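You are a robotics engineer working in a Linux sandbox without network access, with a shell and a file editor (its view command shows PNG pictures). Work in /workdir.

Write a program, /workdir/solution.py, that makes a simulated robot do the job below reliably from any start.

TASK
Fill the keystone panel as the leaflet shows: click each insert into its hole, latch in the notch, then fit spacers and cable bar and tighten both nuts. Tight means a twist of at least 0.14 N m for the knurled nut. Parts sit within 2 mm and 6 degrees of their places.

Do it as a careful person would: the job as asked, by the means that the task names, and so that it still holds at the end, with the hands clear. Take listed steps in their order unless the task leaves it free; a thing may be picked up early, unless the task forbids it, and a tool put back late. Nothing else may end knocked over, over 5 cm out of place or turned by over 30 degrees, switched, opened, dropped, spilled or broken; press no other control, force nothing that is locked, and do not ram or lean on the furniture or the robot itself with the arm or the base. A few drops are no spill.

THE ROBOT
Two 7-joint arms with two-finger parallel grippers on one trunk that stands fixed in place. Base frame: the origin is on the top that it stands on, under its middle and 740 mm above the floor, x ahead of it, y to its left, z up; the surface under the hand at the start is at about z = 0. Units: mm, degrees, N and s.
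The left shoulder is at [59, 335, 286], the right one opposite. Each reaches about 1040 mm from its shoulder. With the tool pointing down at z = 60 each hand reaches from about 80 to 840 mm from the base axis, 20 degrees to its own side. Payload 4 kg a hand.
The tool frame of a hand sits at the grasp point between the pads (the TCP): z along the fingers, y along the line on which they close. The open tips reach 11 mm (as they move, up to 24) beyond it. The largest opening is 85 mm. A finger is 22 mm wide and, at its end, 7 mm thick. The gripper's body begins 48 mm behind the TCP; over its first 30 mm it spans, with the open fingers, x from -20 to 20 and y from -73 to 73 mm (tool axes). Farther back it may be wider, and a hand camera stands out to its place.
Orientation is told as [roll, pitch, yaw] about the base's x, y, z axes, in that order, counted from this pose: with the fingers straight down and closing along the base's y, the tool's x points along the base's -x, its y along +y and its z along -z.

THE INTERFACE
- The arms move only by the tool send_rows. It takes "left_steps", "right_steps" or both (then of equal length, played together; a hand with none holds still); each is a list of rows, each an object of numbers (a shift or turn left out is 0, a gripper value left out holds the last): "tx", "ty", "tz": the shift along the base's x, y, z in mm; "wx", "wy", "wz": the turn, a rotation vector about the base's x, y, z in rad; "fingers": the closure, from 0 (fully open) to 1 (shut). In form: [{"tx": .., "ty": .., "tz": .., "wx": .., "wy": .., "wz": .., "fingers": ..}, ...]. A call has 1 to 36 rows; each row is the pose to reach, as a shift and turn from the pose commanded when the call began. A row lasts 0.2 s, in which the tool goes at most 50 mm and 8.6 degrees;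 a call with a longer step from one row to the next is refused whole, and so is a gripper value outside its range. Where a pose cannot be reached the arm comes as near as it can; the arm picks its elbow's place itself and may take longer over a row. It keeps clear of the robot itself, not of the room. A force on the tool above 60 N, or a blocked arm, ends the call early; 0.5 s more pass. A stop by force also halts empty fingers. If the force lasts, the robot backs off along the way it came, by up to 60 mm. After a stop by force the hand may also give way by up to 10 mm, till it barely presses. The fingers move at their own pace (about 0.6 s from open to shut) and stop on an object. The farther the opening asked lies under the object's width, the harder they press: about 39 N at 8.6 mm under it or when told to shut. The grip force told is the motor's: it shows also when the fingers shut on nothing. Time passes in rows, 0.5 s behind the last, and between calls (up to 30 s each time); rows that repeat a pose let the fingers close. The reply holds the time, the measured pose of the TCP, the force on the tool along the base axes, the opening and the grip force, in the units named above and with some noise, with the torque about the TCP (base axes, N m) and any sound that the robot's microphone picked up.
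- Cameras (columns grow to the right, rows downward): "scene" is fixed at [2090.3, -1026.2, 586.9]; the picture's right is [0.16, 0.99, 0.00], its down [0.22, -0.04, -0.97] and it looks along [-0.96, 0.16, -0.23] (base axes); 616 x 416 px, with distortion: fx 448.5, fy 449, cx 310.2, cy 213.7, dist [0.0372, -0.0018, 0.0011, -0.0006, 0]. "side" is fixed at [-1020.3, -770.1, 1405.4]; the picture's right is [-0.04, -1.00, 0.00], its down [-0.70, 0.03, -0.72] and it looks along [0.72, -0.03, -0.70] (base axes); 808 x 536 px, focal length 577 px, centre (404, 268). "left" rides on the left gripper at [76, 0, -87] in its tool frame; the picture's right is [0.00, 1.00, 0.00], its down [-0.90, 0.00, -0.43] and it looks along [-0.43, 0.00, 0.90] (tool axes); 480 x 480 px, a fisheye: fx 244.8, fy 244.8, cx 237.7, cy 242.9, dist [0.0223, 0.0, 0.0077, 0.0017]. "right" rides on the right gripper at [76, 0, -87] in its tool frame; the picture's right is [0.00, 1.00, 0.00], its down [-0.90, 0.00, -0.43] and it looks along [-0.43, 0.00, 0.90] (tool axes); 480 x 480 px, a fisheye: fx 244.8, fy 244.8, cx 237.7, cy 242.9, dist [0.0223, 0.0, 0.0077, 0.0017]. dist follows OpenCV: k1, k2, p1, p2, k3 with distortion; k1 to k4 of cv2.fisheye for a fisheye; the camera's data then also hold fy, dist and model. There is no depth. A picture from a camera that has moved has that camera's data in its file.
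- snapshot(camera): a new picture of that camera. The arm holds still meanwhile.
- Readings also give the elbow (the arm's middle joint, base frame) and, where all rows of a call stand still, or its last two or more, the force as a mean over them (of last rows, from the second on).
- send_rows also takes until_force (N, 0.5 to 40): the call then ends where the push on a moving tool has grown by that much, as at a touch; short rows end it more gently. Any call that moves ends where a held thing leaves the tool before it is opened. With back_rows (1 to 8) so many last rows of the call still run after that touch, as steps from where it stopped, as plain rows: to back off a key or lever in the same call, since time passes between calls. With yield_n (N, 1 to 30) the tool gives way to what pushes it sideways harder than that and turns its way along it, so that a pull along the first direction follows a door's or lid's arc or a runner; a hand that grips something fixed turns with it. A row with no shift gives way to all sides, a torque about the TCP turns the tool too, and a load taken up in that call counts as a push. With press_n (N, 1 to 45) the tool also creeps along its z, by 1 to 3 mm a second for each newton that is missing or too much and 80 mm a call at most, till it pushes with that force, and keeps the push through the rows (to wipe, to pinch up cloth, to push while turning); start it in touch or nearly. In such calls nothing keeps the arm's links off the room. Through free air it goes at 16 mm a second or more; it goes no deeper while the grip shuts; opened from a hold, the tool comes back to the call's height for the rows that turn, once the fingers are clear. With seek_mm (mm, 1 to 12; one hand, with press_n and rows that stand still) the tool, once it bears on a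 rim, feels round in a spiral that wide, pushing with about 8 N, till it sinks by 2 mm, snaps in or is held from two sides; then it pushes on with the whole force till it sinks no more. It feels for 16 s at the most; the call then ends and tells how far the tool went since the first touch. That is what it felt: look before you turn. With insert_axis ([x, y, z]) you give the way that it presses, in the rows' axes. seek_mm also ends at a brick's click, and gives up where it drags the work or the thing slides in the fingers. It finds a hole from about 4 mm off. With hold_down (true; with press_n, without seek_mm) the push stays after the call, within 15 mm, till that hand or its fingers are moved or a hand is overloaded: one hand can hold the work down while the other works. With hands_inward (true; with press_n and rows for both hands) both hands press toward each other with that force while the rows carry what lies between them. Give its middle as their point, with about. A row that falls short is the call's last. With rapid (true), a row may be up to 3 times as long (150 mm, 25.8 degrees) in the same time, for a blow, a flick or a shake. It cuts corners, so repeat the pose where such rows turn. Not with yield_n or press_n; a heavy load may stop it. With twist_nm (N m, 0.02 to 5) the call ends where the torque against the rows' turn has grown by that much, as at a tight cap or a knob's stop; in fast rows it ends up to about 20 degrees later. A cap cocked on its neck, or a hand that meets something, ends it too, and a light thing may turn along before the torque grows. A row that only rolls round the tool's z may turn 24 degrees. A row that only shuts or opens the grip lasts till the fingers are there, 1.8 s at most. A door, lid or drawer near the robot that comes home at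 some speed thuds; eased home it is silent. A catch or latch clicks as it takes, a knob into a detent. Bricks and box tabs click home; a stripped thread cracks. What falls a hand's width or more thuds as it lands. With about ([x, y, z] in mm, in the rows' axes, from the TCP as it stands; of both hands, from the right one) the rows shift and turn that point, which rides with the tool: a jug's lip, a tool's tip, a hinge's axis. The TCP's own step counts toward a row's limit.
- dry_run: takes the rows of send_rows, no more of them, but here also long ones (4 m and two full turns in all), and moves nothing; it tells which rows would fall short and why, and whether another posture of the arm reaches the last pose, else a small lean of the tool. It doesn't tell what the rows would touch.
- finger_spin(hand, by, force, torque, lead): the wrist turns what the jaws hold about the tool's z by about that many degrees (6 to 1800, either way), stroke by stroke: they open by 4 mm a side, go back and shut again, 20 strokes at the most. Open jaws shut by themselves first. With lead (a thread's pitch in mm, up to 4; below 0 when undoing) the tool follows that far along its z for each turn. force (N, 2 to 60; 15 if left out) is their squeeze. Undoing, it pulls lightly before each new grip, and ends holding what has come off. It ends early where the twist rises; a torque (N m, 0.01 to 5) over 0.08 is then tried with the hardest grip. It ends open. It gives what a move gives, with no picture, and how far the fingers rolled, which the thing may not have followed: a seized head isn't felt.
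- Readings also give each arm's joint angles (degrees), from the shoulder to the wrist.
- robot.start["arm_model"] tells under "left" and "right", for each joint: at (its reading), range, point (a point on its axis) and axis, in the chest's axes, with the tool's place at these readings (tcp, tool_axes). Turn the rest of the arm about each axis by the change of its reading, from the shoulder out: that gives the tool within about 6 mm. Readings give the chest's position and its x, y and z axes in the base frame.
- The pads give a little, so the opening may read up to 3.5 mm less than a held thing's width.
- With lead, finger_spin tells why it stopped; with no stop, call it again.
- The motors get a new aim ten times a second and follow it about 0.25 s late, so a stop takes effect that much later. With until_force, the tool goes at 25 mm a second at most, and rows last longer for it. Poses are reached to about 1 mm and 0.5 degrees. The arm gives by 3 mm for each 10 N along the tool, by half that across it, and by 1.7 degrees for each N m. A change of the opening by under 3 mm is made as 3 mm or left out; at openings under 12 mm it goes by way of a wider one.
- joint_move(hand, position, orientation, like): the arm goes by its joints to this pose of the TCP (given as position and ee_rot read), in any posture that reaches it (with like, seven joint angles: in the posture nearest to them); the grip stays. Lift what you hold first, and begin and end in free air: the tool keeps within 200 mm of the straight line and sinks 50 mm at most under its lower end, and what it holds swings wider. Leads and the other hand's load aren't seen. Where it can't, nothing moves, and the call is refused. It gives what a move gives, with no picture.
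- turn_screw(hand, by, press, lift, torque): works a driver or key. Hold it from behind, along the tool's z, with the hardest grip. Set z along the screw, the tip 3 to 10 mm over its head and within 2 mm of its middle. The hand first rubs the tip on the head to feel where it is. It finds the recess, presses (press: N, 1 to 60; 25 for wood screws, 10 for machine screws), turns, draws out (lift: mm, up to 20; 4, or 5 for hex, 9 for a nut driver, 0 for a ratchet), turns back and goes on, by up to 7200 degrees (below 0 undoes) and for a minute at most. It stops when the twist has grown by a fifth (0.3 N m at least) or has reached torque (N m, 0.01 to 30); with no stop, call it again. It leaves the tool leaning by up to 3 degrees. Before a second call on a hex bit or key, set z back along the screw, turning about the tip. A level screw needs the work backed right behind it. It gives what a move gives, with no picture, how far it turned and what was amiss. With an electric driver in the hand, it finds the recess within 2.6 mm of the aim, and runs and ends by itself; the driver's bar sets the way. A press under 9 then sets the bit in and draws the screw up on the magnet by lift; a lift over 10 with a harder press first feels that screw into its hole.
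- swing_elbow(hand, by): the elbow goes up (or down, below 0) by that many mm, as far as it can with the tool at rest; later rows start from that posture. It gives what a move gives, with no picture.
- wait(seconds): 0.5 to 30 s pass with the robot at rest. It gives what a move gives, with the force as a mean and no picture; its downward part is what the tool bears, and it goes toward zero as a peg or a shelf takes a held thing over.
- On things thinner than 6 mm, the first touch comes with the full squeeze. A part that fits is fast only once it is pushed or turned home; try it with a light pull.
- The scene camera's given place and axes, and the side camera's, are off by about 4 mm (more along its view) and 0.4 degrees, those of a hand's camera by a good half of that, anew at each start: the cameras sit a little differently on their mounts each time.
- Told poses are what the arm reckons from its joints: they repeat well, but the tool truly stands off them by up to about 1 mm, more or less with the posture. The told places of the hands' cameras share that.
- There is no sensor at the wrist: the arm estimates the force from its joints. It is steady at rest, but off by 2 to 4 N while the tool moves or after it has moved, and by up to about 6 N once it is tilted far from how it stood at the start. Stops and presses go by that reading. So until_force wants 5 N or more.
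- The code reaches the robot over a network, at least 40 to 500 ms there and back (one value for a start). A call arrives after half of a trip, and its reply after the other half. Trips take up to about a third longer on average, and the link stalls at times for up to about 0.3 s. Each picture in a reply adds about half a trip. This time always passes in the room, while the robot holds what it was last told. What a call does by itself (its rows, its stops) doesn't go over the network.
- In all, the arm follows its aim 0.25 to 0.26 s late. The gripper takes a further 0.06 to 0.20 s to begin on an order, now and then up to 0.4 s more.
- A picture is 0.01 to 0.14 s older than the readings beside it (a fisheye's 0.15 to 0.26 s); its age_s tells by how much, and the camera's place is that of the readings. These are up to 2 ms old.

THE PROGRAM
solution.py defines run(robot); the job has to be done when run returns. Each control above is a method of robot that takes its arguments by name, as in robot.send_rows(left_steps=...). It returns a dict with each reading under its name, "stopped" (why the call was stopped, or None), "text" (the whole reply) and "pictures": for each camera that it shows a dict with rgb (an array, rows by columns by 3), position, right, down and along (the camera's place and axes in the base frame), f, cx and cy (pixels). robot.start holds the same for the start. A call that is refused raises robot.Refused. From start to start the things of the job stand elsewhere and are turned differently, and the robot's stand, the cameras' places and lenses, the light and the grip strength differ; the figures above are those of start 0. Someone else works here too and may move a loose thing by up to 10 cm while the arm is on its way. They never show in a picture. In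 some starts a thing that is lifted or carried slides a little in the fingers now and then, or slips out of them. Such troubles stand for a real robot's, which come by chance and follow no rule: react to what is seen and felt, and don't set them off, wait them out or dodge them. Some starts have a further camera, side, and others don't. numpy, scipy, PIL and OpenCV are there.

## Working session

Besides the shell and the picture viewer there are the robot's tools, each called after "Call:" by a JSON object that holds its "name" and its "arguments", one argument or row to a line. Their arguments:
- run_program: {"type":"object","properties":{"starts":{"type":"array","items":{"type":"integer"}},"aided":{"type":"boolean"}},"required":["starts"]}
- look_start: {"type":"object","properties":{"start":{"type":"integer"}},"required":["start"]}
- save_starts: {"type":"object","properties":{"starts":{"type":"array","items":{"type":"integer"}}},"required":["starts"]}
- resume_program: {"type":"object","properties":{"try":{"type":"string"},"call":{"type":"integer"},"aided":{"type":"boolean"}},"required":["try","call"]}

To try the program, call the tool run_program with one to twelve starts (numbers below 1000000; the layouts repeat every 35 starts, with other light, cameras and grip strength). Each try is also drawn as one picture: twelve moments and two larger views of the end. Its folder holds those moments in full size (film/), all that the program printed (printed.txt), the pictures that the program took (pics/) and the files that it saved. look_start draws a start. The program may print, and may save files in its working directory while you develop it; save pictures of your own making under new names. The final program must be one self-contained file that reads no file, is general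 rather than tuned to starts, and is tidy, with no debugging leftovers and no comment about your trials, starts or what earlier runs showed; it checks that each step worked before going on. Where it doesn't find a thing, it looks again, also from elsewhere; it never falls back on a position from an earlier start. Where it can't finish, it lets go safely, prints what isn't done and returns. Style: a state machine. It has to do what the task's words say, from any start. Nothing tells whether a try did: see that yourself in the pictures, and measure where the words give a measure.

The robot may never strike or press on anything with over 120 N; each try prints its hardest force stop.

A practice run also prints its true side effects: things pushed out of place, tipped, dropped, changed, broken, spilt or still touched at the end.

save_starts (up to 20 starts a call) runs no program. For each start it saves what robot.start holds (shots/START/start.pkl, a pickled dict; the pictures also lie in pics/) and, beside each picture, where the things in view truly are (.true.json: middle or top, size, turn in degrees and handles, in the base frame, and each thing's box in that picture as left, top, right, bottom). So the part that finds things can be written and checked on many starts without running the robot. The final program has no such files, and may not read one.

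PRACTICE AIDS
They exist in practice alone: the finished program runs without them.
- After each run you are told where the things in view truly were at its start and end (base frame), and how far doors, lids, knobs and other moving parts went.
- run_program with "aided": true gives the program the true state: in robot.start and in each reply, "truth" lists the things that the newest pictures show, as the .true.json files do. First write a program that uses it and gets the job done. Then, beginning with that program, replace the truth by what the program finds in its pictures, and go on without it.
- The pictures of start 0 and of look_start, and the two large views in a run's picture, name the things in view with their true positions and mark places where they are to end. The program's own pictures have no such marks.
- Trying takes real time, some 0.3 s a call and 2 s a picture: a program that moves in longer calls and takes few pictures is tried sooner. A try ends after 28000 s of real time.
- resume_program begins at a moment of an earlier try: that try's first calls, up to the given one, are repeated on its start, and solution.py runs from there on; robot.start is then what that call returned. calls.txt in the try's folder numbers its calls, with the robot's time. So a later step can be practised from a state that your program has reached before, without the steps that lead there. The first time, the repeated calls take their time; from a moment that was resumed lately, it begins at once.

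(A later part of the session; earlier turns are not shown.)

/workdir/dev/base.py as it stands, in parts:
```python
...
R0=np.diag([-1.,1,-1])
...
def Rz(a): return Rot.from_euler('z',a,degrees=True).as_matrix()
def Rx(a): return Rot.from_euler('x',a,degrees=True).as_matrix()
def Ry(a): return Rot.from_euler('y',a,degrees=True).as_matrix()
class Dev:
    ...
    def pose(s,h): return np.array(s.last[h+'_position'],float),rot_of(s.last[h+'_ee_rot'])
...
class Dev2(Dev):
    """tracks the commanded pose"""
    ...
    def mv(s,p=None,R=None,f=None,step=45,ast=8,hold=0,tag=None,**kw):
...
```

View /workdir/pics/m.png

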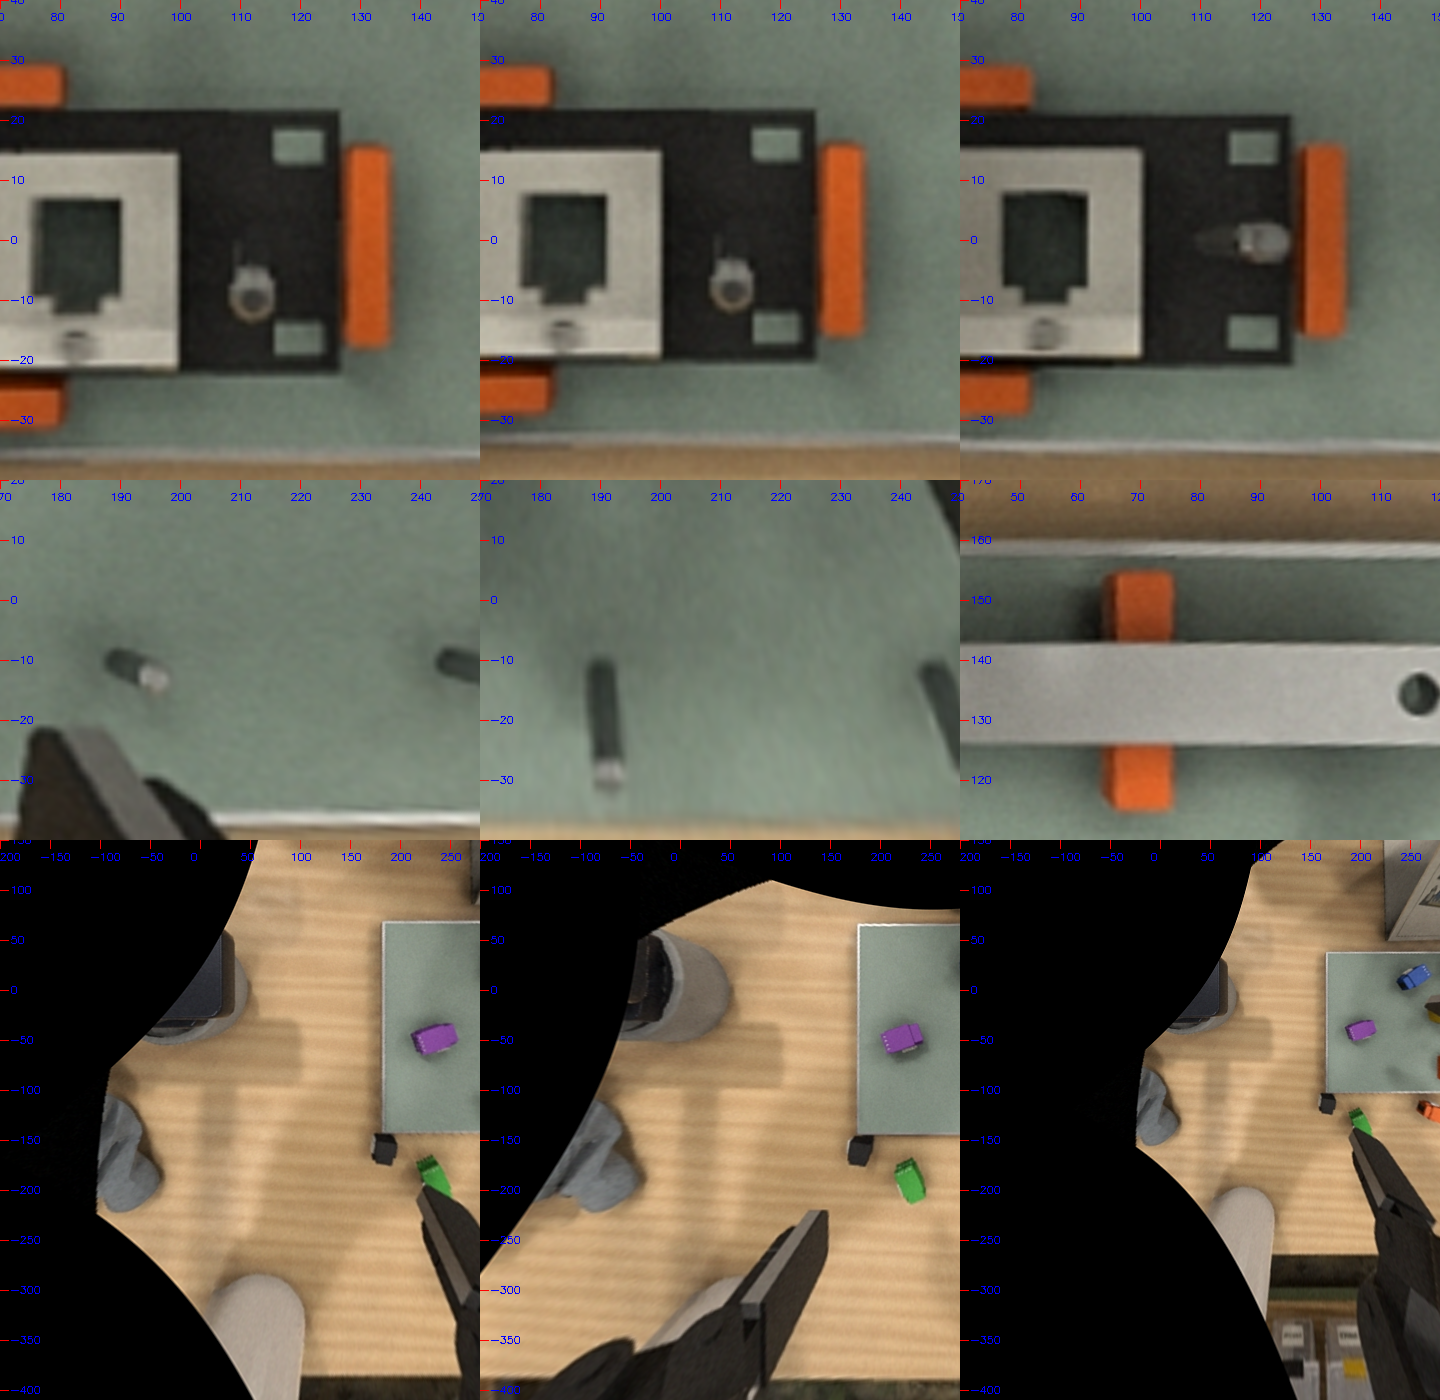

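```bash
cd /workdir; ls; ls dev; cat dev/base.py; cat dev/geo.py
```

```text
dev
pics
runs
shots
solution.py
start0
summ.py
summ.txt
ba.py
base.py
e1.py
e2.py
e3.py
e4.py
e5.py
e6.py
e7.py
e8.py
geo.py
mount2.npy
tri.py
import numpy as np, cv2, pickle, time
from scipy.spatial.transform import Rotation as Rot
R0=np.diag([-1.,1,-1])
def rot_of(e): return Rot.from_euler('xyz',e,degrees=True).as_matrix()@R0
def eul(R): return Rot.from_matrix(R@R0.T).as_euler('xyz',degrees=True)
def Rz(a): return Rot.from_euler('z',a,degrees=True).as_matrix()
def Rx(a): return Rot.from_euler('x',a,degrees=True).as_matrix()
def Ry(a): return Rot.from_euler('y',a,degrees=True).as_matrix()
class Dev:
    def __init__(s,robot):
        s.r=robot; s.last=robot.start; s.n=0
    def pose(s,h): return np.array(s.last[h+'_position'],float),rot_of(s.last[h+'_ee_rot'])
    def show(s,h,tag=''):
        l=s.last
        print(tag,'t',l['clock'],h,l[h+'_position'],l[h+'_ee_rot'],'F',l[h+'_ft_force'],'T',l[h+'_torque'],'gap',l[h+'_finger_gap'],l[h+'_grasp_force'],'q',l[h+'_joint angles'],'stop',l['stopped'])
    def go(s,h,p=None,R=None,f=None,step=45,ast=8,hold=0,**kw):
        p0,Ra=s.pose(h)
        d=np.zeros(3) if p is None else np.array(p,float)-p0
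        w=np.zeros(3) if R is None else Rot.from_matrix(R@Ra.T).as_rotvec()
        n=int(max(1,np.ceil(np.linalg.norm(d)/step),np.ceil(np.degrees(np.linalg.norm(w))/ast)))
        rows=[]
        for i in list(range(1,n+1))+[n]*hold:
            a=i/n
            r=dict(tx=d[0]*a,ty=d[1]*a,tz=d[2]*a,wx=w[0]*a,wy=w[1]*a,wz=w[2]*a)
            r={k:float(v) for k,v in r.items()}
            if f is not None: r['fingers']=float(f)
            rows.append(r)
        s.last=s.r.send_rows(**{h+'_steps':rows},**kw)
        return s.last
    def snap(s,h,name):
        r=s.r.snapshot(camera=h)
        p=r['pictures'][h]
        pickle.dump(dict(pic=p,read={k:v for k,v in s.last.items() if k not in('pictures',)},snap={k:v for k,v in r.items() if k not in('pictures',)}),open(name+'.pkl','wb'))
        return p
CAM_T=np.array([76.,0,-87]); 
_a=np.radians(25.5)
CAM_R=np.array([[0,1,0],[-np.cos(_a),0,-np.sin(_a)],[-np.sin(_a),0,np.cos(_a)]]).T
def tool_for_cam(c,along,right):
    along=np.array(along,float);along/=np.linalg.norm(along);right=np.array(right,float);right-=along*(right@along);right/=np.linalg.norm(right)
    down=np.cross(along,right)
    Rc=np.c_[right,down,along]
    R=Rc@CAM_R.T
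    return np.array(c)-R@CAM_T,R
class Dev2(Dev):
    """tracks the commanded pose"""
    def __init__(s,robot,h='right'):
        Dev.__init__(s,robot); s.h=h; s.cp,s.cR=s.pose(h)
    def extra(s): return {k:v for k,v in s.last.items() if not k.startswith(('left','right','chest','text','pictures','truth','clock','stopped in'))}
    def sh(s,tag=''):
        l=s.last;h=s.h
        print(tag,'t',l['clock'],l[h+'_position'],l[h+'_ee_rot'],'F',l[h+'_ft_force'],'T',l[h+'_torque'],'gap',l[h+'_finger_gap'],l[h+'_grasp_force'],{k:(v[:230] if isinstance(v,str) else v) for k,v in s.extra().items() if v})
    def mv(s,p=None,R=None,f=None,step=45,ast=8,hold=0,tag=None,**kw):
        p=s.cp if p is None else np.array(p,float);R=s.cR if R is None else R
        d=p-s.cp;w=Rot.from_matrix(R@s.cR.T).as_rotvec()
        n=int(max(1,np.ceil(np.linalg.norm(d)/step),np.ceil(np.degrees(np.linalg.norm(w))/ast)));rows=[]
        for i in list(range(1,n+1))+[n]*hold:
            r=dict(zip(('tx','ty','tz','wx','wy','wz'),map(float,np.r_[d,w]*i/n)))
            if f is not None: r['fingers']=float(f)
            rows.append(r)
        s.last=s.r.send_rows(**{s.h+'_steps':rows},**kw)
        if s.last['stopped'] or 'press_n' in kw or 'yield_n' in kw: s.cp,s.cR=s.pose(s.h)
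        else: s.cp,s.cR=p,R
        if tag is not None: s.sh(tag)
    def fine(s,p,R,n=3):
        s.mv(p,R,hold=1)
        for i in range(n):
            mp,mR=s.pose(s.h);e=np.array(p)-mp;print('  err',np.round(e,2),np.round(np.degrees(Rot.from_matrix(R@mR.T).as_rotvec()),2))
            if np.abs(e).max()<.15: break
            s.mv(s.cp+e,R@mR.T@s.cR,hold=1)
    def wait(s,t=.5,tag='wait'): s.last=s.r.wait(seconds=t);s.sh(tag)
    def pic(s,name): return s.snap(s.h,name)
    def truth(s,*names):
        r=s.r.snapshot(camera=s.h)
        for t in r.get('truth',[]):
            if any(n in t['name'] for n in names): print('    TRUE',t['name'],t['centre'],t['yaw'],t['tilt'])
import numpy as np, cv2
def cam_R(p):
    R=np.c_[p['right'],p['down'],p['along']].astype(float)
    u,_,v=np.linalg.svd(R); return u@v
def project(p,P):
    P=np.asarray(P,float)
    q=(P-np.asarray(p['position'],float))@cam_R(p)
    if p.get('model')=='fisheye':
        r=np.hypot(q[...,0],q[...,1]); t=np.arctan2(r,q[...,2]); k=p['dist']; t2=t*t
        s=t*(1+t2*(k[0]+t2*(k[1]+t2*(k[2]+t2*k[3]))))/np.maximum(r,1e-9)
        return np.stack([p['cx']+p['f']*q[...,0]*s,p['cy']+p.get('fy',p['f'])*q[...,1]*s],-1)
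    x=q[...,0]/q[...,2];y=q[...,1]/q[...,2]
    return np.stack([p['cx']+p['f']*x,p['cy']+p.get('fy',p['f'])*y],-1)
def rays(p,uv):
    uv=np.asarray(uv,float)
    x=(uv[...,0]-p['cx'])/p['f'];y=(uv[...,1]-p['cy'])/p.get('fy',p['f'])
    rd=np.hypot(x,y);t=rd.copy();k=p['dist']
    for _ in range(8):
        t2=t*t;t=rd/(1+t2*(k[0]+t2*(k[1]+t2*(k[2]+t2*k[3]))))
    s=np.sin(t)/np.maximum(rd,1e-9)
    return np.stack([x*s,y*s,np.cos(t)],-1)@cam_R(p).T
def on_plane(p,uv,z):
    d=rays(p,uv);c=np.asarray(p['position'],float)
    return c+d*((z-c[2])/d[...,2])[...,None]
def rectify(p,o,ex,ey,nx,ny):
    g=np.asarray(o,float)+np.arange(nx)[None,:,None]*np.asarray(ex,float)+np.arange(ny)[:,None,None]*np.asarray(ey,float)
    uv=project(p,g).astype(np.float32)
    return cv2.remap(np.ascontiguousarray(p['rgb']),uv[...,0],uv[...,1],cv2.INTER_CUBIC)
def pinhole(p,target,fov_mm,n=480,up=None):
    c=np.asarray(p['position'],float);a=np.asarray(target,float)-c;a/=np.linalg.norm(a)
    r=np.asarray(p['right'],float);r=r-a*(r@a);r/=np.linalg.norm(r);d=np.cross(a,r)
    s=fov_mm/n
    return rectify(p,np.asarray(target,float)-r*fov_mm/2-d*fov_mm/2,r*s,d*s,n,n)
```

```bash
cd /workdir; cat dev/ba.py; head -c 5000 summ.txt
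```

```text
import pickle,sys,glob
sys.path.insert(0,'dev')
from geo import *
from base import *
from scipy.optimize import least_squares
from scipy.ndimage import map_coordinates,gaussian_filter1d
R='runs/005_start2/'
names=['pa0','pa1','pa2','pa3','pa4','pb0','pb1','pb2','pc0','pc1','pc2','blue1','blue2','blue3','blue4','coax0','coax3','coax5']
D=[pickle.load(open(R+n+'.pkl','rb')) for n in names]
for n,d in zip(names,D):
    p=d['pic'];r=d['read'];Rt=rot_of(r['right_ee_rot']);t=np.array(r['right_position'])
    print(n,np.round(Rt.T@(p['position']-t),2),np.round(np.degrees(Rot.from_matrix(CAM_R.T@Rt.T@cam_R(p)).as_rotvec()),2),p['age_s'])
def corr(p,m):
    q=dict(p);Rc=cam_R(p);q['position']=p['position']+Rc@m[:3];Rn=Rc@Rot.from_rotvec(np.radians(m[3:6])).as_matrix()
    q['right'],q['down'],q['along']=Rn.T;return q
def model(g):
    pitch,hw,y1,y0,yn,fl,f1,f0=g
    P=[];N=[]
    for i in range(8):
        x=(i-3.5)*pitch
        for y in(-4,0,4): P+=[[x-hw,y,0],[x+hw,y,0]];N+=[[-1,0,0],[1,0,0]]
        for a in(-4,0,4): P+=[[x+a,y1,0]];N+=[[0,1,0]]
        P+=[[x,yn,0]];N+=[[0,-1,0]]
        for a in(-5.7,5.7): P+=[[x+a,y0,0]];N+=[[0,-1,0]]
        for a in(-8,0,8): P+=[[x+a,f1,0]];N+=[[0,-1,0]]
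    for y in(-10,-6,6,10): P+=[[-fl,y,0],[fl,y,0]];N+=[[1,0,0],[-1,0,0]]
    return np.array(P,float),np.array(N,float)
x=np.array([0,0,0,0,0,0,470,-100,22,0, 24,7.3,8,-8,-10.5,100,15,-19.])
def world(x):
    P,N=model(x[10:18]);Rp=Rz(x[9]);return P@Rp.T+x[6:9],N@Rp.T
for it,rng in enumerate((7,5,3,2.5,2,2)):
    P,N=world(x);M=[]
    for d in D:
        p=corr(d['pic'],x[:6]);uv=project(p,P)
        T=np.cross(N,[0,0,1]);t=project(p,P+T*.1)-uv;n=np.c_[t[:,1],-t[:,0]];n/=np.linalg.norm(n,axis=1)[:,None]
        n*=np.sign(np.sum(n*(project(p,P+N*.1)-uv),1))[:,None]
        s=np.arange(-rng-1,rng+1.01,.25);S=uv[:,None]+n[:,None]*s[None,:,None]
        G=d['pic']['rgb'].astype(float).mean(2)
        pr=map_coordinates(G,[S[...,1],S[...,0]],order=3,mode='constant');gr=gaussian_filter1d(pr,2,axis=1,order=1)[:,4:-4]*4;s=s[4:-4]
        k=np.clip(gr.argmax(1),1,len(s)-2);i=np.arange(len(k));a,b,c=gr[i,k-1],gr[i,k],gr[i,k+1]
        off=s[k]+.25*np.clip(.5*(a-c)/np.minimum(a-2*b+c,-1e-6),-1,1)
        ok=(b>20)&(uv[:,1]<275)&(uv[:,1]>10)&(np.hypot(*(uv-240).T)<230)
        M.append((ok,uv+n*off[:,None],n))
    def res(x,split=False):
        P,N=world(x);r=[np.sum((project(corr(d['pic'],x[:6]),P)-m)*n,1)[ok] for d,(ok,m,n) in zip(D,M)]
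        return r if split else np.concatenate(r+[[x[17]+19,(x[12]+x[13])*10]])
    x=least_squares(res,x,loss='soft_l1',f_scale=.3).x
    print(np.round(x,2),np.median(np.abs(res(x))))
P,N=world(x)
for n,d,(ok,m,nn) in zip(names,D,M):
    if ok.sum()<30: continue
    p=corr(d['pic'],x[:6])
    def r2(y): return np.sum((project(p,(P-x[6:9])@Rz(y[3]).T+x[6:9]+y[:3])-m)*nn,1)[ok]
    o=least_squares(r2,np.zeros(4),loss='soft_l1',f_scale=.3)
    print(n,ok.sum(),np.round(o.x,2),round(np.median(np.abs(o.fun)),3))
np.save('dev/mount2.npy',x[:6])
== 0 ['scene', 'right', 'left', 'side'] [500.8, 209.5, 260.7] [474.0, -266.9, 254.5] [-0.1, 0.1, 0.2] [0.0, 0.0, -0.3] [-0.0, 0.1, 285.7]
    bar spacer [295, -22, 34] [14, 14, 40] 97 0 
    bar spacer [521, -56, 34] [14, 14, 40] -178 0 
    blanking insert [310, -153, 9] [17, 21, 22] -54 90 
    cable bar [370, 36, 26] [244, 16, 6] 0 0 
    coax coupler [398, -26, 31] [17, 21, 34] -5 0 
    keystone panel [370, -100, 41] [254, 44, 54] 0 0 
    keystone panel leaflet [357, 178, 133] [420, 193, 265] -1 0 
    knurled nut [491, -186, 8] [20, 20, 15] 101 0 
    knurled nut [527, -25, 22] [20, 20, 15] 179 0 
    panel jack [55, -123, 9] [17, 21, 34] -136 90 
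    panel jack [173, 0, 23] [17, 21, 34] 107 90 
    panel jack [178, -194, 9] [17, 21, 34] -28 90 
    panel jack [230, -26, 31] [17, 21, 34] 12 0 
    panel jack [542, 37, 23] [17, 21, 34] -103 90 
    panel jack [606, -100, 23] [17, 21, 34] -150 90 
    panel work board [370, -38, 14] [580, 200, 28] 0 0 
== 1 ['scene', 'right', 'left', 'side'] [435.7, 146.3, 354.2] [382.1, -256.4, 359.7] [0.0, 0.0, 0.0] [0.0, -0.1, 0.0] [-0.1, 0.2, 285.8]
    bar spacer [593, -161, 6] [14, 14, 40] 180 90 
    bar spacer [792, -85, 20] [14, 14, 40] -179 0 
    blanking insert [303, -206, 9] [17, 21, 22] 54 90 
    cable bar [470, 36, 26] [244, 16, 6] 0 0 
    coax coupler [498, -26, 31] [17, 21, 34] -5 0 
    keystone panel [470, -100, 41] [254, 44, 54] 0 0 
    keystone panel leaflet [473, 188, 133] [420, 193, 265] -2 0 
    knurled nut [703, -170, 8] [20, 20, 15] 73 0 
    knurled nut [790, -13, 8] [20, 20, 15] -179 0 
    panel jack [195, 21, 23] [17, 21, 34] 179 90 
    panel jack [243, 16, 23] [17, 21, 34] 152 90 
    panel jack [272, -98, 23] [17, 21, 34] 101 90 
    panel jack [330, -26, 31] [17, 21, 34] 12 0 
    panel jack [413, -25, 23] [17, 21, 34] 110 90 
    panel jack [748, 18, 23] [17, 21, 34] -30 90 
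    panel work board [470, -38, 14] [580, 200, 28] 0 0 
== 2 ['scene', 'right', 'left', 'side'] [453.3, 77.9, 306.8] [480.0, -255.2, 281.0] [0.0, 0.0, 0.0] [0.0, -0.1, -0.1] [-0.1, 0.1, 285.9]
    bar spacer [383, -172, 20] [14, 14, 40] -6 0 
    bar spacer [755, -130, 34] [14, 14, 40] -53 0 
    blanking insert [125, -103, 9] [17, 21, 22] -129 90 
    cable bar [470, 36, 26] [244, 16, 6] 0 0 
    coax coupler [498, -26, 31] [17, 21, 34] -5 0 
    keystone panel [470, -100, 41] [254, 44, 54] 0 0 
    keystone panel leaflet [470, 193, 133] [420, 193, 265] -1 0 
    knurled nut [647, -12, 22] [20, 20, 15] -130 0 
    knurled nut [771, 24, 8] [20, 20, 15] 77 0 
    panel jack [204, -171, 9] [17, 21, 34] -152 90 
    panel jack [241, 41, 23] [17, 21, 34] -168 90 
    panel jack [316, 30, 23] [17, 21, 34] -120 90 
    panel jack [330, -26, 31] [17, 21, 34] 12 0 
    panel jack [422, -160, 9] [17, 21, 34] 46 90 
    panel jack [694, 32, 23] [17, 21, 34] -110 90 
    panel work board [470, -38, 14] [580, 200, 28] 0 0 
== 3 ['scene', 'right', 'left', 'side'] [435.0, 148.0, 319.2] [468.8, -275.0, 325.5] [0.0, 0.0, -0.1] [0.0, 0.0, 0.0] [0.1, 0.0, 285.8]
    bar spacer [520, -191, 20] [14, 14, 40] 25 0 
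    bar spacer [664, -146, 20] [14, 14, 40] -15 0 
    blanking insert [562, -189, 9] [17, 21, 22] -49 90 
    cable bar [470, 36, 26] [244, 16, 6] 0 0 
    coax coupler [498, -26, 31] [17, 21, 34] -5 0 
    keystone panel [470, -100, 41] [254, 44, 54] 0 0 
    keystone panel leaflet [466, 190, 133] [420, 193, 265] -4 0 
    knurled nut [714, -36, 22] [20, 20, 15] -174 0 
    knurled nut [793, -94, 8] [20, 20, 15] 38 0 
    panel jack [146, -61, 9] [17, 21, 34] 119 90 
    panel jack [207, -166, 9] [17, 21, 34] -43 90 
    panel jack [276, -10, 23] [17, 21, 34] 116 90 
    panel jack [330, -26, 31] [17, 21, 34] 12 0 
    panel jack [678, 31, 23] [17, 21, 34] -59 90 
    panel jack [721, -80, 23] [17, 21, 34] -92 90 
    panel work board [470, -38, 14] [580, 200, 28] 0 0 
== 4 ['scene', 'right', 'left', 'side'] [451.1, 88.7, 270.5] [402.4, -223.3, 277.6] [0.0, 0.0, 0.0] [0.1, 0.0, -0.2] [-0.1, 0.2, 285.7]
    bar spacer [551, -200, 20] [14, 14, 40] 29 0 
    bar spacer [606, -159, 6] [14, 14, 40] -177 90 
    blanking insert [179, -197, 9] [17, 21, 22] -49 90 
    cable bar [420, 36, 26] [244, 16, 6] 0 0 
    coax coupler [448, -26, 31] [17, 21, 34] -5 0 
    keystone panel [420, -100, 41] [254, 44, 54] 0 0 
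    keystone panel leaflet [391, 197, 133] [420, 193, 265] 5 0 
    knurled nut [699, -188, 8] [20, 20, 15] -169 0 
    knurled nut [770, -19, 8] [20, 20, 15] -61 0 
    panel jack [143, -89, 23] [17, 21, 34] 80 90 
    panel jack [197, -149, 17] [17, 21, 34] -90 121 
    panel jack [260, 42, 23] [17, 21, 34] 16 90 
    panel jack [280, -26, 31] [17, 21, 34] 12 0 
    panel jack [630, 10, 23] [17, 21, 34] 92 90 
    panel jack [760, -58, 9] [17, 21, 34] 19 90 
    panel work board [420, -38, 14] [580, 200, 28] 0 0 
== 5 ['scene', 'right', 'left', 'side'] [454.2, 68.6, 283.4] [371.6, -270.9, 349.6] [0.0, 0.0, 0.0] [0.0, -0.1, 0.1] [-0.1, -0.1, 285.7]
    bar spacer [69
```

```bash
cd /workdir; ls runs; ls runs/005_start2; ls shots/0/pics; cat shots/0/pics/000_right.json; python3 -c "
import json
t=json.load(open('shots/0/pics/000_right.true.json'))
print(json.dumps(t)[:2500])"
```

```text
003_start2
004_start2
005_start2
006_start2
007_start2
008_start2
009_start2
010_start2
011_start10
011_start16
blank0.pkl
blank1.pkl
blank2.pkl
blank3.pkl
blank4.pkl
blank5.pkl
blue0.pkl
blue1.pkl
blue2.pkl
blue3.pkl
blue4.pkl
blue5.pkl
calls.txt
coax0.pkl
coax1.pkl
coax2.pkl
coax3.pkl
coax4.pkl
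coax5.pkl
film
film.png
green0.pkl
green1.pkl
green2.pkl
green3.pkl
green4.pkl
green5.pkl
nut0.pkl
nut1.pkl
nut2.pkl
nut3.pkl
nut4.pkl
nut5.pkl
pa0.pkl
pa1.pkl
pa2.pkl
pa3.pkl
pa4.pkl
pb0.pkl
pb1.pkl
pb2.pkl
pc0.pkl
pc1.pkl
pc2.pkl
pics
printed.txt
red0.pkl
red1.pkl
red2.pkl
red3.pkl
red4.pkl
red5.pkl
solution.py
yel0.pkl
yel1.pkl
yel2.pkl
yel3.pkl
yel4.pkl
yel5.pkl
000_left.json
000_left.png
000_left.true.json
000_right.json
000_right.png
000_right.true.json
000_scene.json
000_scene.png
000_scene.true.json
000_side.json
000_side.png
000_side.true.json
{"position": [398.7, -267.2, 342.1], "right": [0.0044, 1.0, 0.002], "down": [0.9016, -0.0049, 0.4324], "along": [0.4324, -0.0, -0.9017], "f": 244.8, "cx": 237.7, "cy": 242.9, "fy": 244.8, "dist": [0.0223, 0.0, 0.0077, 0.0017], "model": "fisheye", "age_s": 0.195}{"time_s": 0.0, "things": [{"name": "bar spacer", "centre": [295.0, -22.0, 34.0], "size": [14.0, 14.0, 40.0], "yaw": 97.0, "tilt": 0, "foot_top_z": [14.0, 54.0], "box": [400, 61, 436, 92]}, {"name": "bar spacer", "centre": [521.0, -56.0, 34.0], "size": [14.0, 14.0, 40.0], "yaw": -178.0, "tilt": 0, "foot_top_z": [14.0, 54.0], "box": [370, 219, 390, 237]}, {"name": "cable bar", "centre": [370.0, 36.0, 26.0], "size": [244.0, 16.0, 6.0], "yaw": 0.0, "tilt": 0, "foot_top_z": [23.0, 29.0], "box": [386, 37, 482, 216]}, {"name": "panel jack", "centre": [542.0, 37.0, 23.0], "size": [17.0, 21.0, 34.0], "yaw": -103.0, "tilt": 90, "foot_top_z": [14.0, 31.0], "box": [407, 229, 428, 245]}, {"name": "panel jack", "centre": [178.0, -194.0, 9.0], "size": [17.0, 21.0, 34.0], "yaw": -28.0, "tilt": 90, "foot_top_z": [0.0, 17.0], "box": [278, -34, 313, -2]}, {"name": "panel jack", "centre": [230.0, -26.0, 31.0], "size": [17.0, 21.0, 34.0], "yaw": 12.0, "tilt": 0, "foot_top_z": [14.0, 48.0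], "box": [392, 13, 437, 53]}, {"name": "coax coupler", "centre": [398.0, -26.0, 31.0], "size": [17.0, 21.0, 34.0], "yaw": -5.0, "tilt": 0, "foot_top_z": [14.0, 48.0], "box": [396, 139, 420, 156]}, {"name": "panel jack", "centre": [55.0, -123.0, 9.0], "size": [17.0, 21.0, 34.0], "yaw": -136.0, "tilt": 90, "foot_top_z": [0.0, 17.0]}, {"name": "panel jack", "centre": [606.0, -100.0, 23.0], "size": [17.0, 21.0, 34.0], "yaw": -150.0, "tilt": 90, "foot_top_z": [14.0, 31.0], "box": [332, 262, 352, 283]}, {"name": "panel jack", "centre": [173.0, 0.0, 23.0], "size": [17.0, 21.0, 34.0], "yaw": 107.0, "tilt": 90, "foot_top_z": [14.0, 31.0], "box": [400, -15, 447, 27]}, {"name": "blanking insert", "centre": [310.0, -153.0, 9.0], "size": [17.0, 21.0, 22.0], "yaw": -54.0, "tilt": 90, "foot_top_z": [0.0, 17.0], "box": [312, 58, 339, 84]}, {"name": "knurled nut", "centre": [491.0, -186.0, 8.0], "size": [20.0, 20.0, 15.0], "yaw": 101.0, "tilt": 0, "foot_top_z": [0.0, 15.0], "box": [289, 193, 304, 209]}, {"name": "knurled nut", "centre": [527.0, -25.0, 22.0], "size": [20.0, 20.0, 15.0], "yaw": 179.0, "tilt": 0, "foot_top_z": [14.0, 29.0], "box": [387, 222, 398, 236]}, {"name": "keystone panel leaflet", "centre": [357.0, 178.0, 133.0], "size": [420.0, 193.0, 265.0], "yaw": -1.0, "tilt": 0, "foot_top_z": [0.0, 265.0], "box": [359, -33, 526, 319]}, {"name": "keystone panel", "centre": [370.0, -100.0, 41.0], "size": [254.0, 44.0, 54.0], "yaw": 0.0, "tilt": 0, "foot_top_z": [14.0, 68.0], "box": [312, 13, 423, 214]}
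```

View /workdir/shots/0/pics/000_side.png

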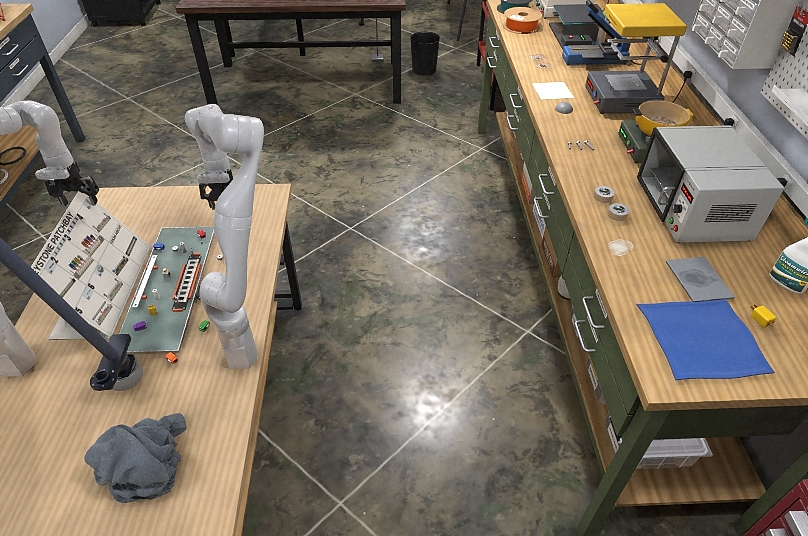

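```bash
cd /workdir; cat dev/e2.py | head -50; python3 -c "
import pickle,sys,numpy as np,cv2
sys.path.insert(0,'dev')
from geo import *
R='runs/005_start2/'
ims=[]
for n in ['blue1','green2','blank3','nut2','coax3','red0']:
    d=pickle.load(open(R+n+'.pkl','rb'));ims.append(d['pic']['rgb'])
im=np.vstack([np.hstack(ims[:3]),np.hstack(ims[3:])])
cv2.imwrite('pics/m.png',im[...,::-1])
"
```

```text
def run(robot):
    d=Dev(robot)
    h='right'
    d.go('left',[500,210,400])
    d.go('left',[350,450,400])
    k=0
    def view(t,yaw,tilt,zmin,name):
        R=Rz(yaw)@R0@Ry(tilt)
        a=np.radians(-3)
        dirc=CAM_R@np.array([0,-np.sin(a),np.cos(a)])
        dist=110
        while True:
            p=np.array(t,float)-R@(CAM_T+dirc*dist)
            if p[2]>=zmin: break
            dist+=2
        d.go(h,p,R,f=0); d.show(h,name); d.snap(h,name)
    for i,x in enumerate((360,420,470,520,580)):
        view([x,-100,28],-90,20,85,f'pa{i}')
    for i,x in enumerate((580,470,360)):
        view([x,-100,28],0,20,85,f'pb{i}')
    d.go(h,[360,-100,200],Rz(-90)@R0)
    d.go(h,[360,-100,200],Rz(-180)@R0@Ry(-1))
    for i,x in enumerate((360,470,580)):
        view([x,-100,28],-180,0,85,f'pc{i}')
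    d.go(h,[360,-100,200],Rz(-90)@R0)
    for nm,t,zm in (('blue',[422,-160,9],70),('coax',[498,-26,31],75),('yel',[330,-26,31],85),('green',[204,-171,9],45),('blank',[125,-103,9],45),('nut',[647,-12,22],65),('red',[694,32,23],60)):
        d.go(h,[t[0],t[1],200],R0)
        for j,(yaw,tilt) in enumerate(((0,15),(-60,-20),(-120,-20),(-175,-20),(-90,0),(10,-25))):
            if t[1]>-50 and yaw in(-60,-120): tilt=0
            view(t,yaw,tilt,zm,f'{nm}{j}')
        d.go(h,[t[0],t[1],200],R0)
```

View /workdir/pics/m.png

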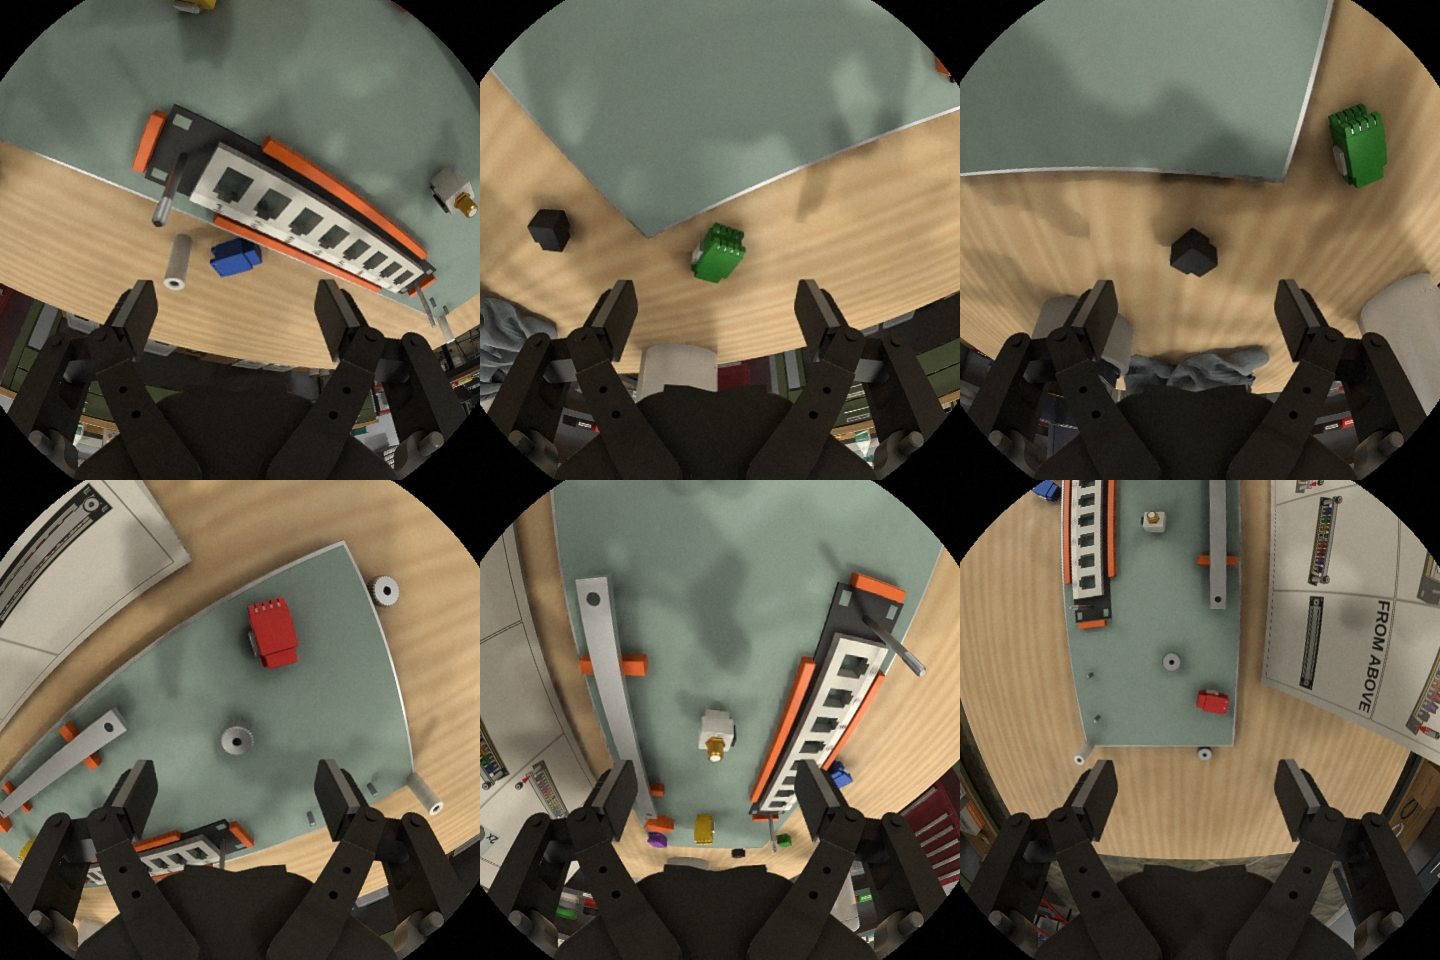

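```bash
cd /workdir; python3 -c "
import pickle
s=pickle.load(open('shots/2/start.pkl','rb'))
for h in ('right','left'):
    m=s['arm_model'][h]
    print(h,type(m), m if not isinstance(m,dict) else '')
    if isinstance(m,dict):
        for k,v in m.items():
            if isinstance(v,list) and isinstance(v[0],dict):
                for j in v: print('  ',j)
            else: print(k,v)
print([k for k in s])
"
cat > dev/e9.py <<'EOF'
def run(robot):
    d=Dev2(robot,'right')
    def rows(p,R,n=1):
        dd=np.array(p,float)-d.cp;w=Rot.from_matrix(R@d.cR.T).as_rotvec()
        return [dict(zip(('tx','ty','tz','wx','wy','wz'),map(float,np.r_[dd,w]*i/n))) for i in range(1,n+1)]
    for p,R,n in (([500,-250,200],R0,1),([900,-250,100],R0,3),([150,-250,100],R0,3),([480,-250,280],Rz(90)@R0,2),([480,-250,100],Ry(55)@R0,2),([480,-250,100],Rx(55)@R0,2)):
        try:
            r=robot.dry_run(right_steps=rows(p,R,n));print({k:v for k,v in r.items() if k!='pictures'})
        except robot.Refused as e: print('refused',e)
    seq=[([450,-200,200],-90,0,0),([450,-200,200],-180,0,0),([450,-200,120],-180,-55,0),([450,-200,120],-180,35,0),([450,-200,200],-270,0,0),([450,-200,120],-270,35,0),([450,-200,120],-270,-45,0),([450,-200,200],-270,0,0),([450,-200,200],-180,0,0),([450,-200,200],-90,0,0),([450,-200,120],-90,55,0),([450,-200,120],-90,-45,0),([450,-200,200],-90,0,0),([450,-200,200],-180,0,0),([450,-200,200],-90,0,0),([480,-255,281],0,0,0)]
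    for p,y,t,_ in seq:
        d.mv(p,Rz(y)@R0@Ry(t),step=48,ast=8.4);l=d.last
        mp,mR=d.pose('right')
        print(p,y,t,'t',l['clock'],'err',np.round(mp-p,1),round(np.degrees(np.linalg.norm(Rot.from_matrix(mR@d.cR.T).as_rotvec())),1),l['right_joint angles'],l['right_elbow'],l['right_ft_force'],l['stopped'])
EOF
cat dev/base.py dev/e9.py > solution.py
```

```text
right <class 'dict'> 
at [-32.35, 33.22, -69.83, 88.79, 31.5, 80.06, 140.0]
range [[-175.0, 175.0], [-126.0, 126.0], [-175.0, 175.0], [2.0, 145.0], [-175.0, 175.0], [-117.0, 117.0], [-175.0, 175.0]]
point [[60.0, -330.0, -128.3], [57.1, -334.5, 0.0], [151.1, -401.6, 176.0], [245.4, -458.7, 355.3], [399.8, -322.4, 322.9], [479.7, -255.3, 304.8], [479.9, -255.1, 137.3]]
axis [[0.0, 0.0, 1.0], [0.5351, 0.8448, 0.0], [-0.4628, 0.2931, -0.8366], [-0.4789, 0.7115, 0.5142], [-0.7556, -0.6323, 0.1712], [-0.6419, 0.7668, -0.0007], [-0.0016, -0.0004, 1.0]]
slides [False, False, False, False, False, False, False]
tcp [480.1, -255.0, -4.7]
tool_axes [[-1.0, 0.0012, -0.0016], [0.0012, 1.0, 0.0004], [0.0016, 0.0004, -1.0]]
left <class 'dict'> 
at [18.64, 23.75, -21.48, 78.18, 8.63, 79.66, 140.0]
range [[-175.0, 175.0], [-126.0, 126.0], [-175.0, 175.0], [2.0, 145.0], [-175.0, 175.0], [-117.0, 117.0], [-175.0, 175.0]]
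point [[60.0, 330.0, -128.3], [61.7, 335.1, 0.0], [144.0, 314.1, 192.6], [220.4, 282.0, 386.1], [373.5, 145.3, 349.7], [453.3, 78.2, 330.7], [453.2, 78.0, 163.2]]
axis [[0.0, 0.0, -1.0], [0.3196, 0.9475, 0.0], [0.3816, -0.1287, 0.9153], [0.615, 0.7747, -0.1474], [0.7536, -0.6324, -0.1794], [0.6428, 0.766, 0.0001], [0.0002, 0.0, -1.0]]
slides [False, False, False, False, False, False, False]
tcp [453.2, 78.0, 21.2]
tool_axes [[-1.0, 0.0001, -0.0002], [0.0001, 1.0, 0.0], [0.0002, 0.0, -1.0]]
['stopped', 'text', 'clock', 'left_position', 'left_ee_rot', 'left_ft_force', 'left_torque', 'left_finger_gap', 'left_grasp_force', 'left_joint angles', 'left_elbow', 'right_position', 'right_ee_rot', 'right_ft_force', 'right_torque', 'right_finger_gap', 'right_grasp_force', 'right_joint angles', 'right_elbow', 'chest position', 'chest axes', 'pictures', 'arm_model']
```

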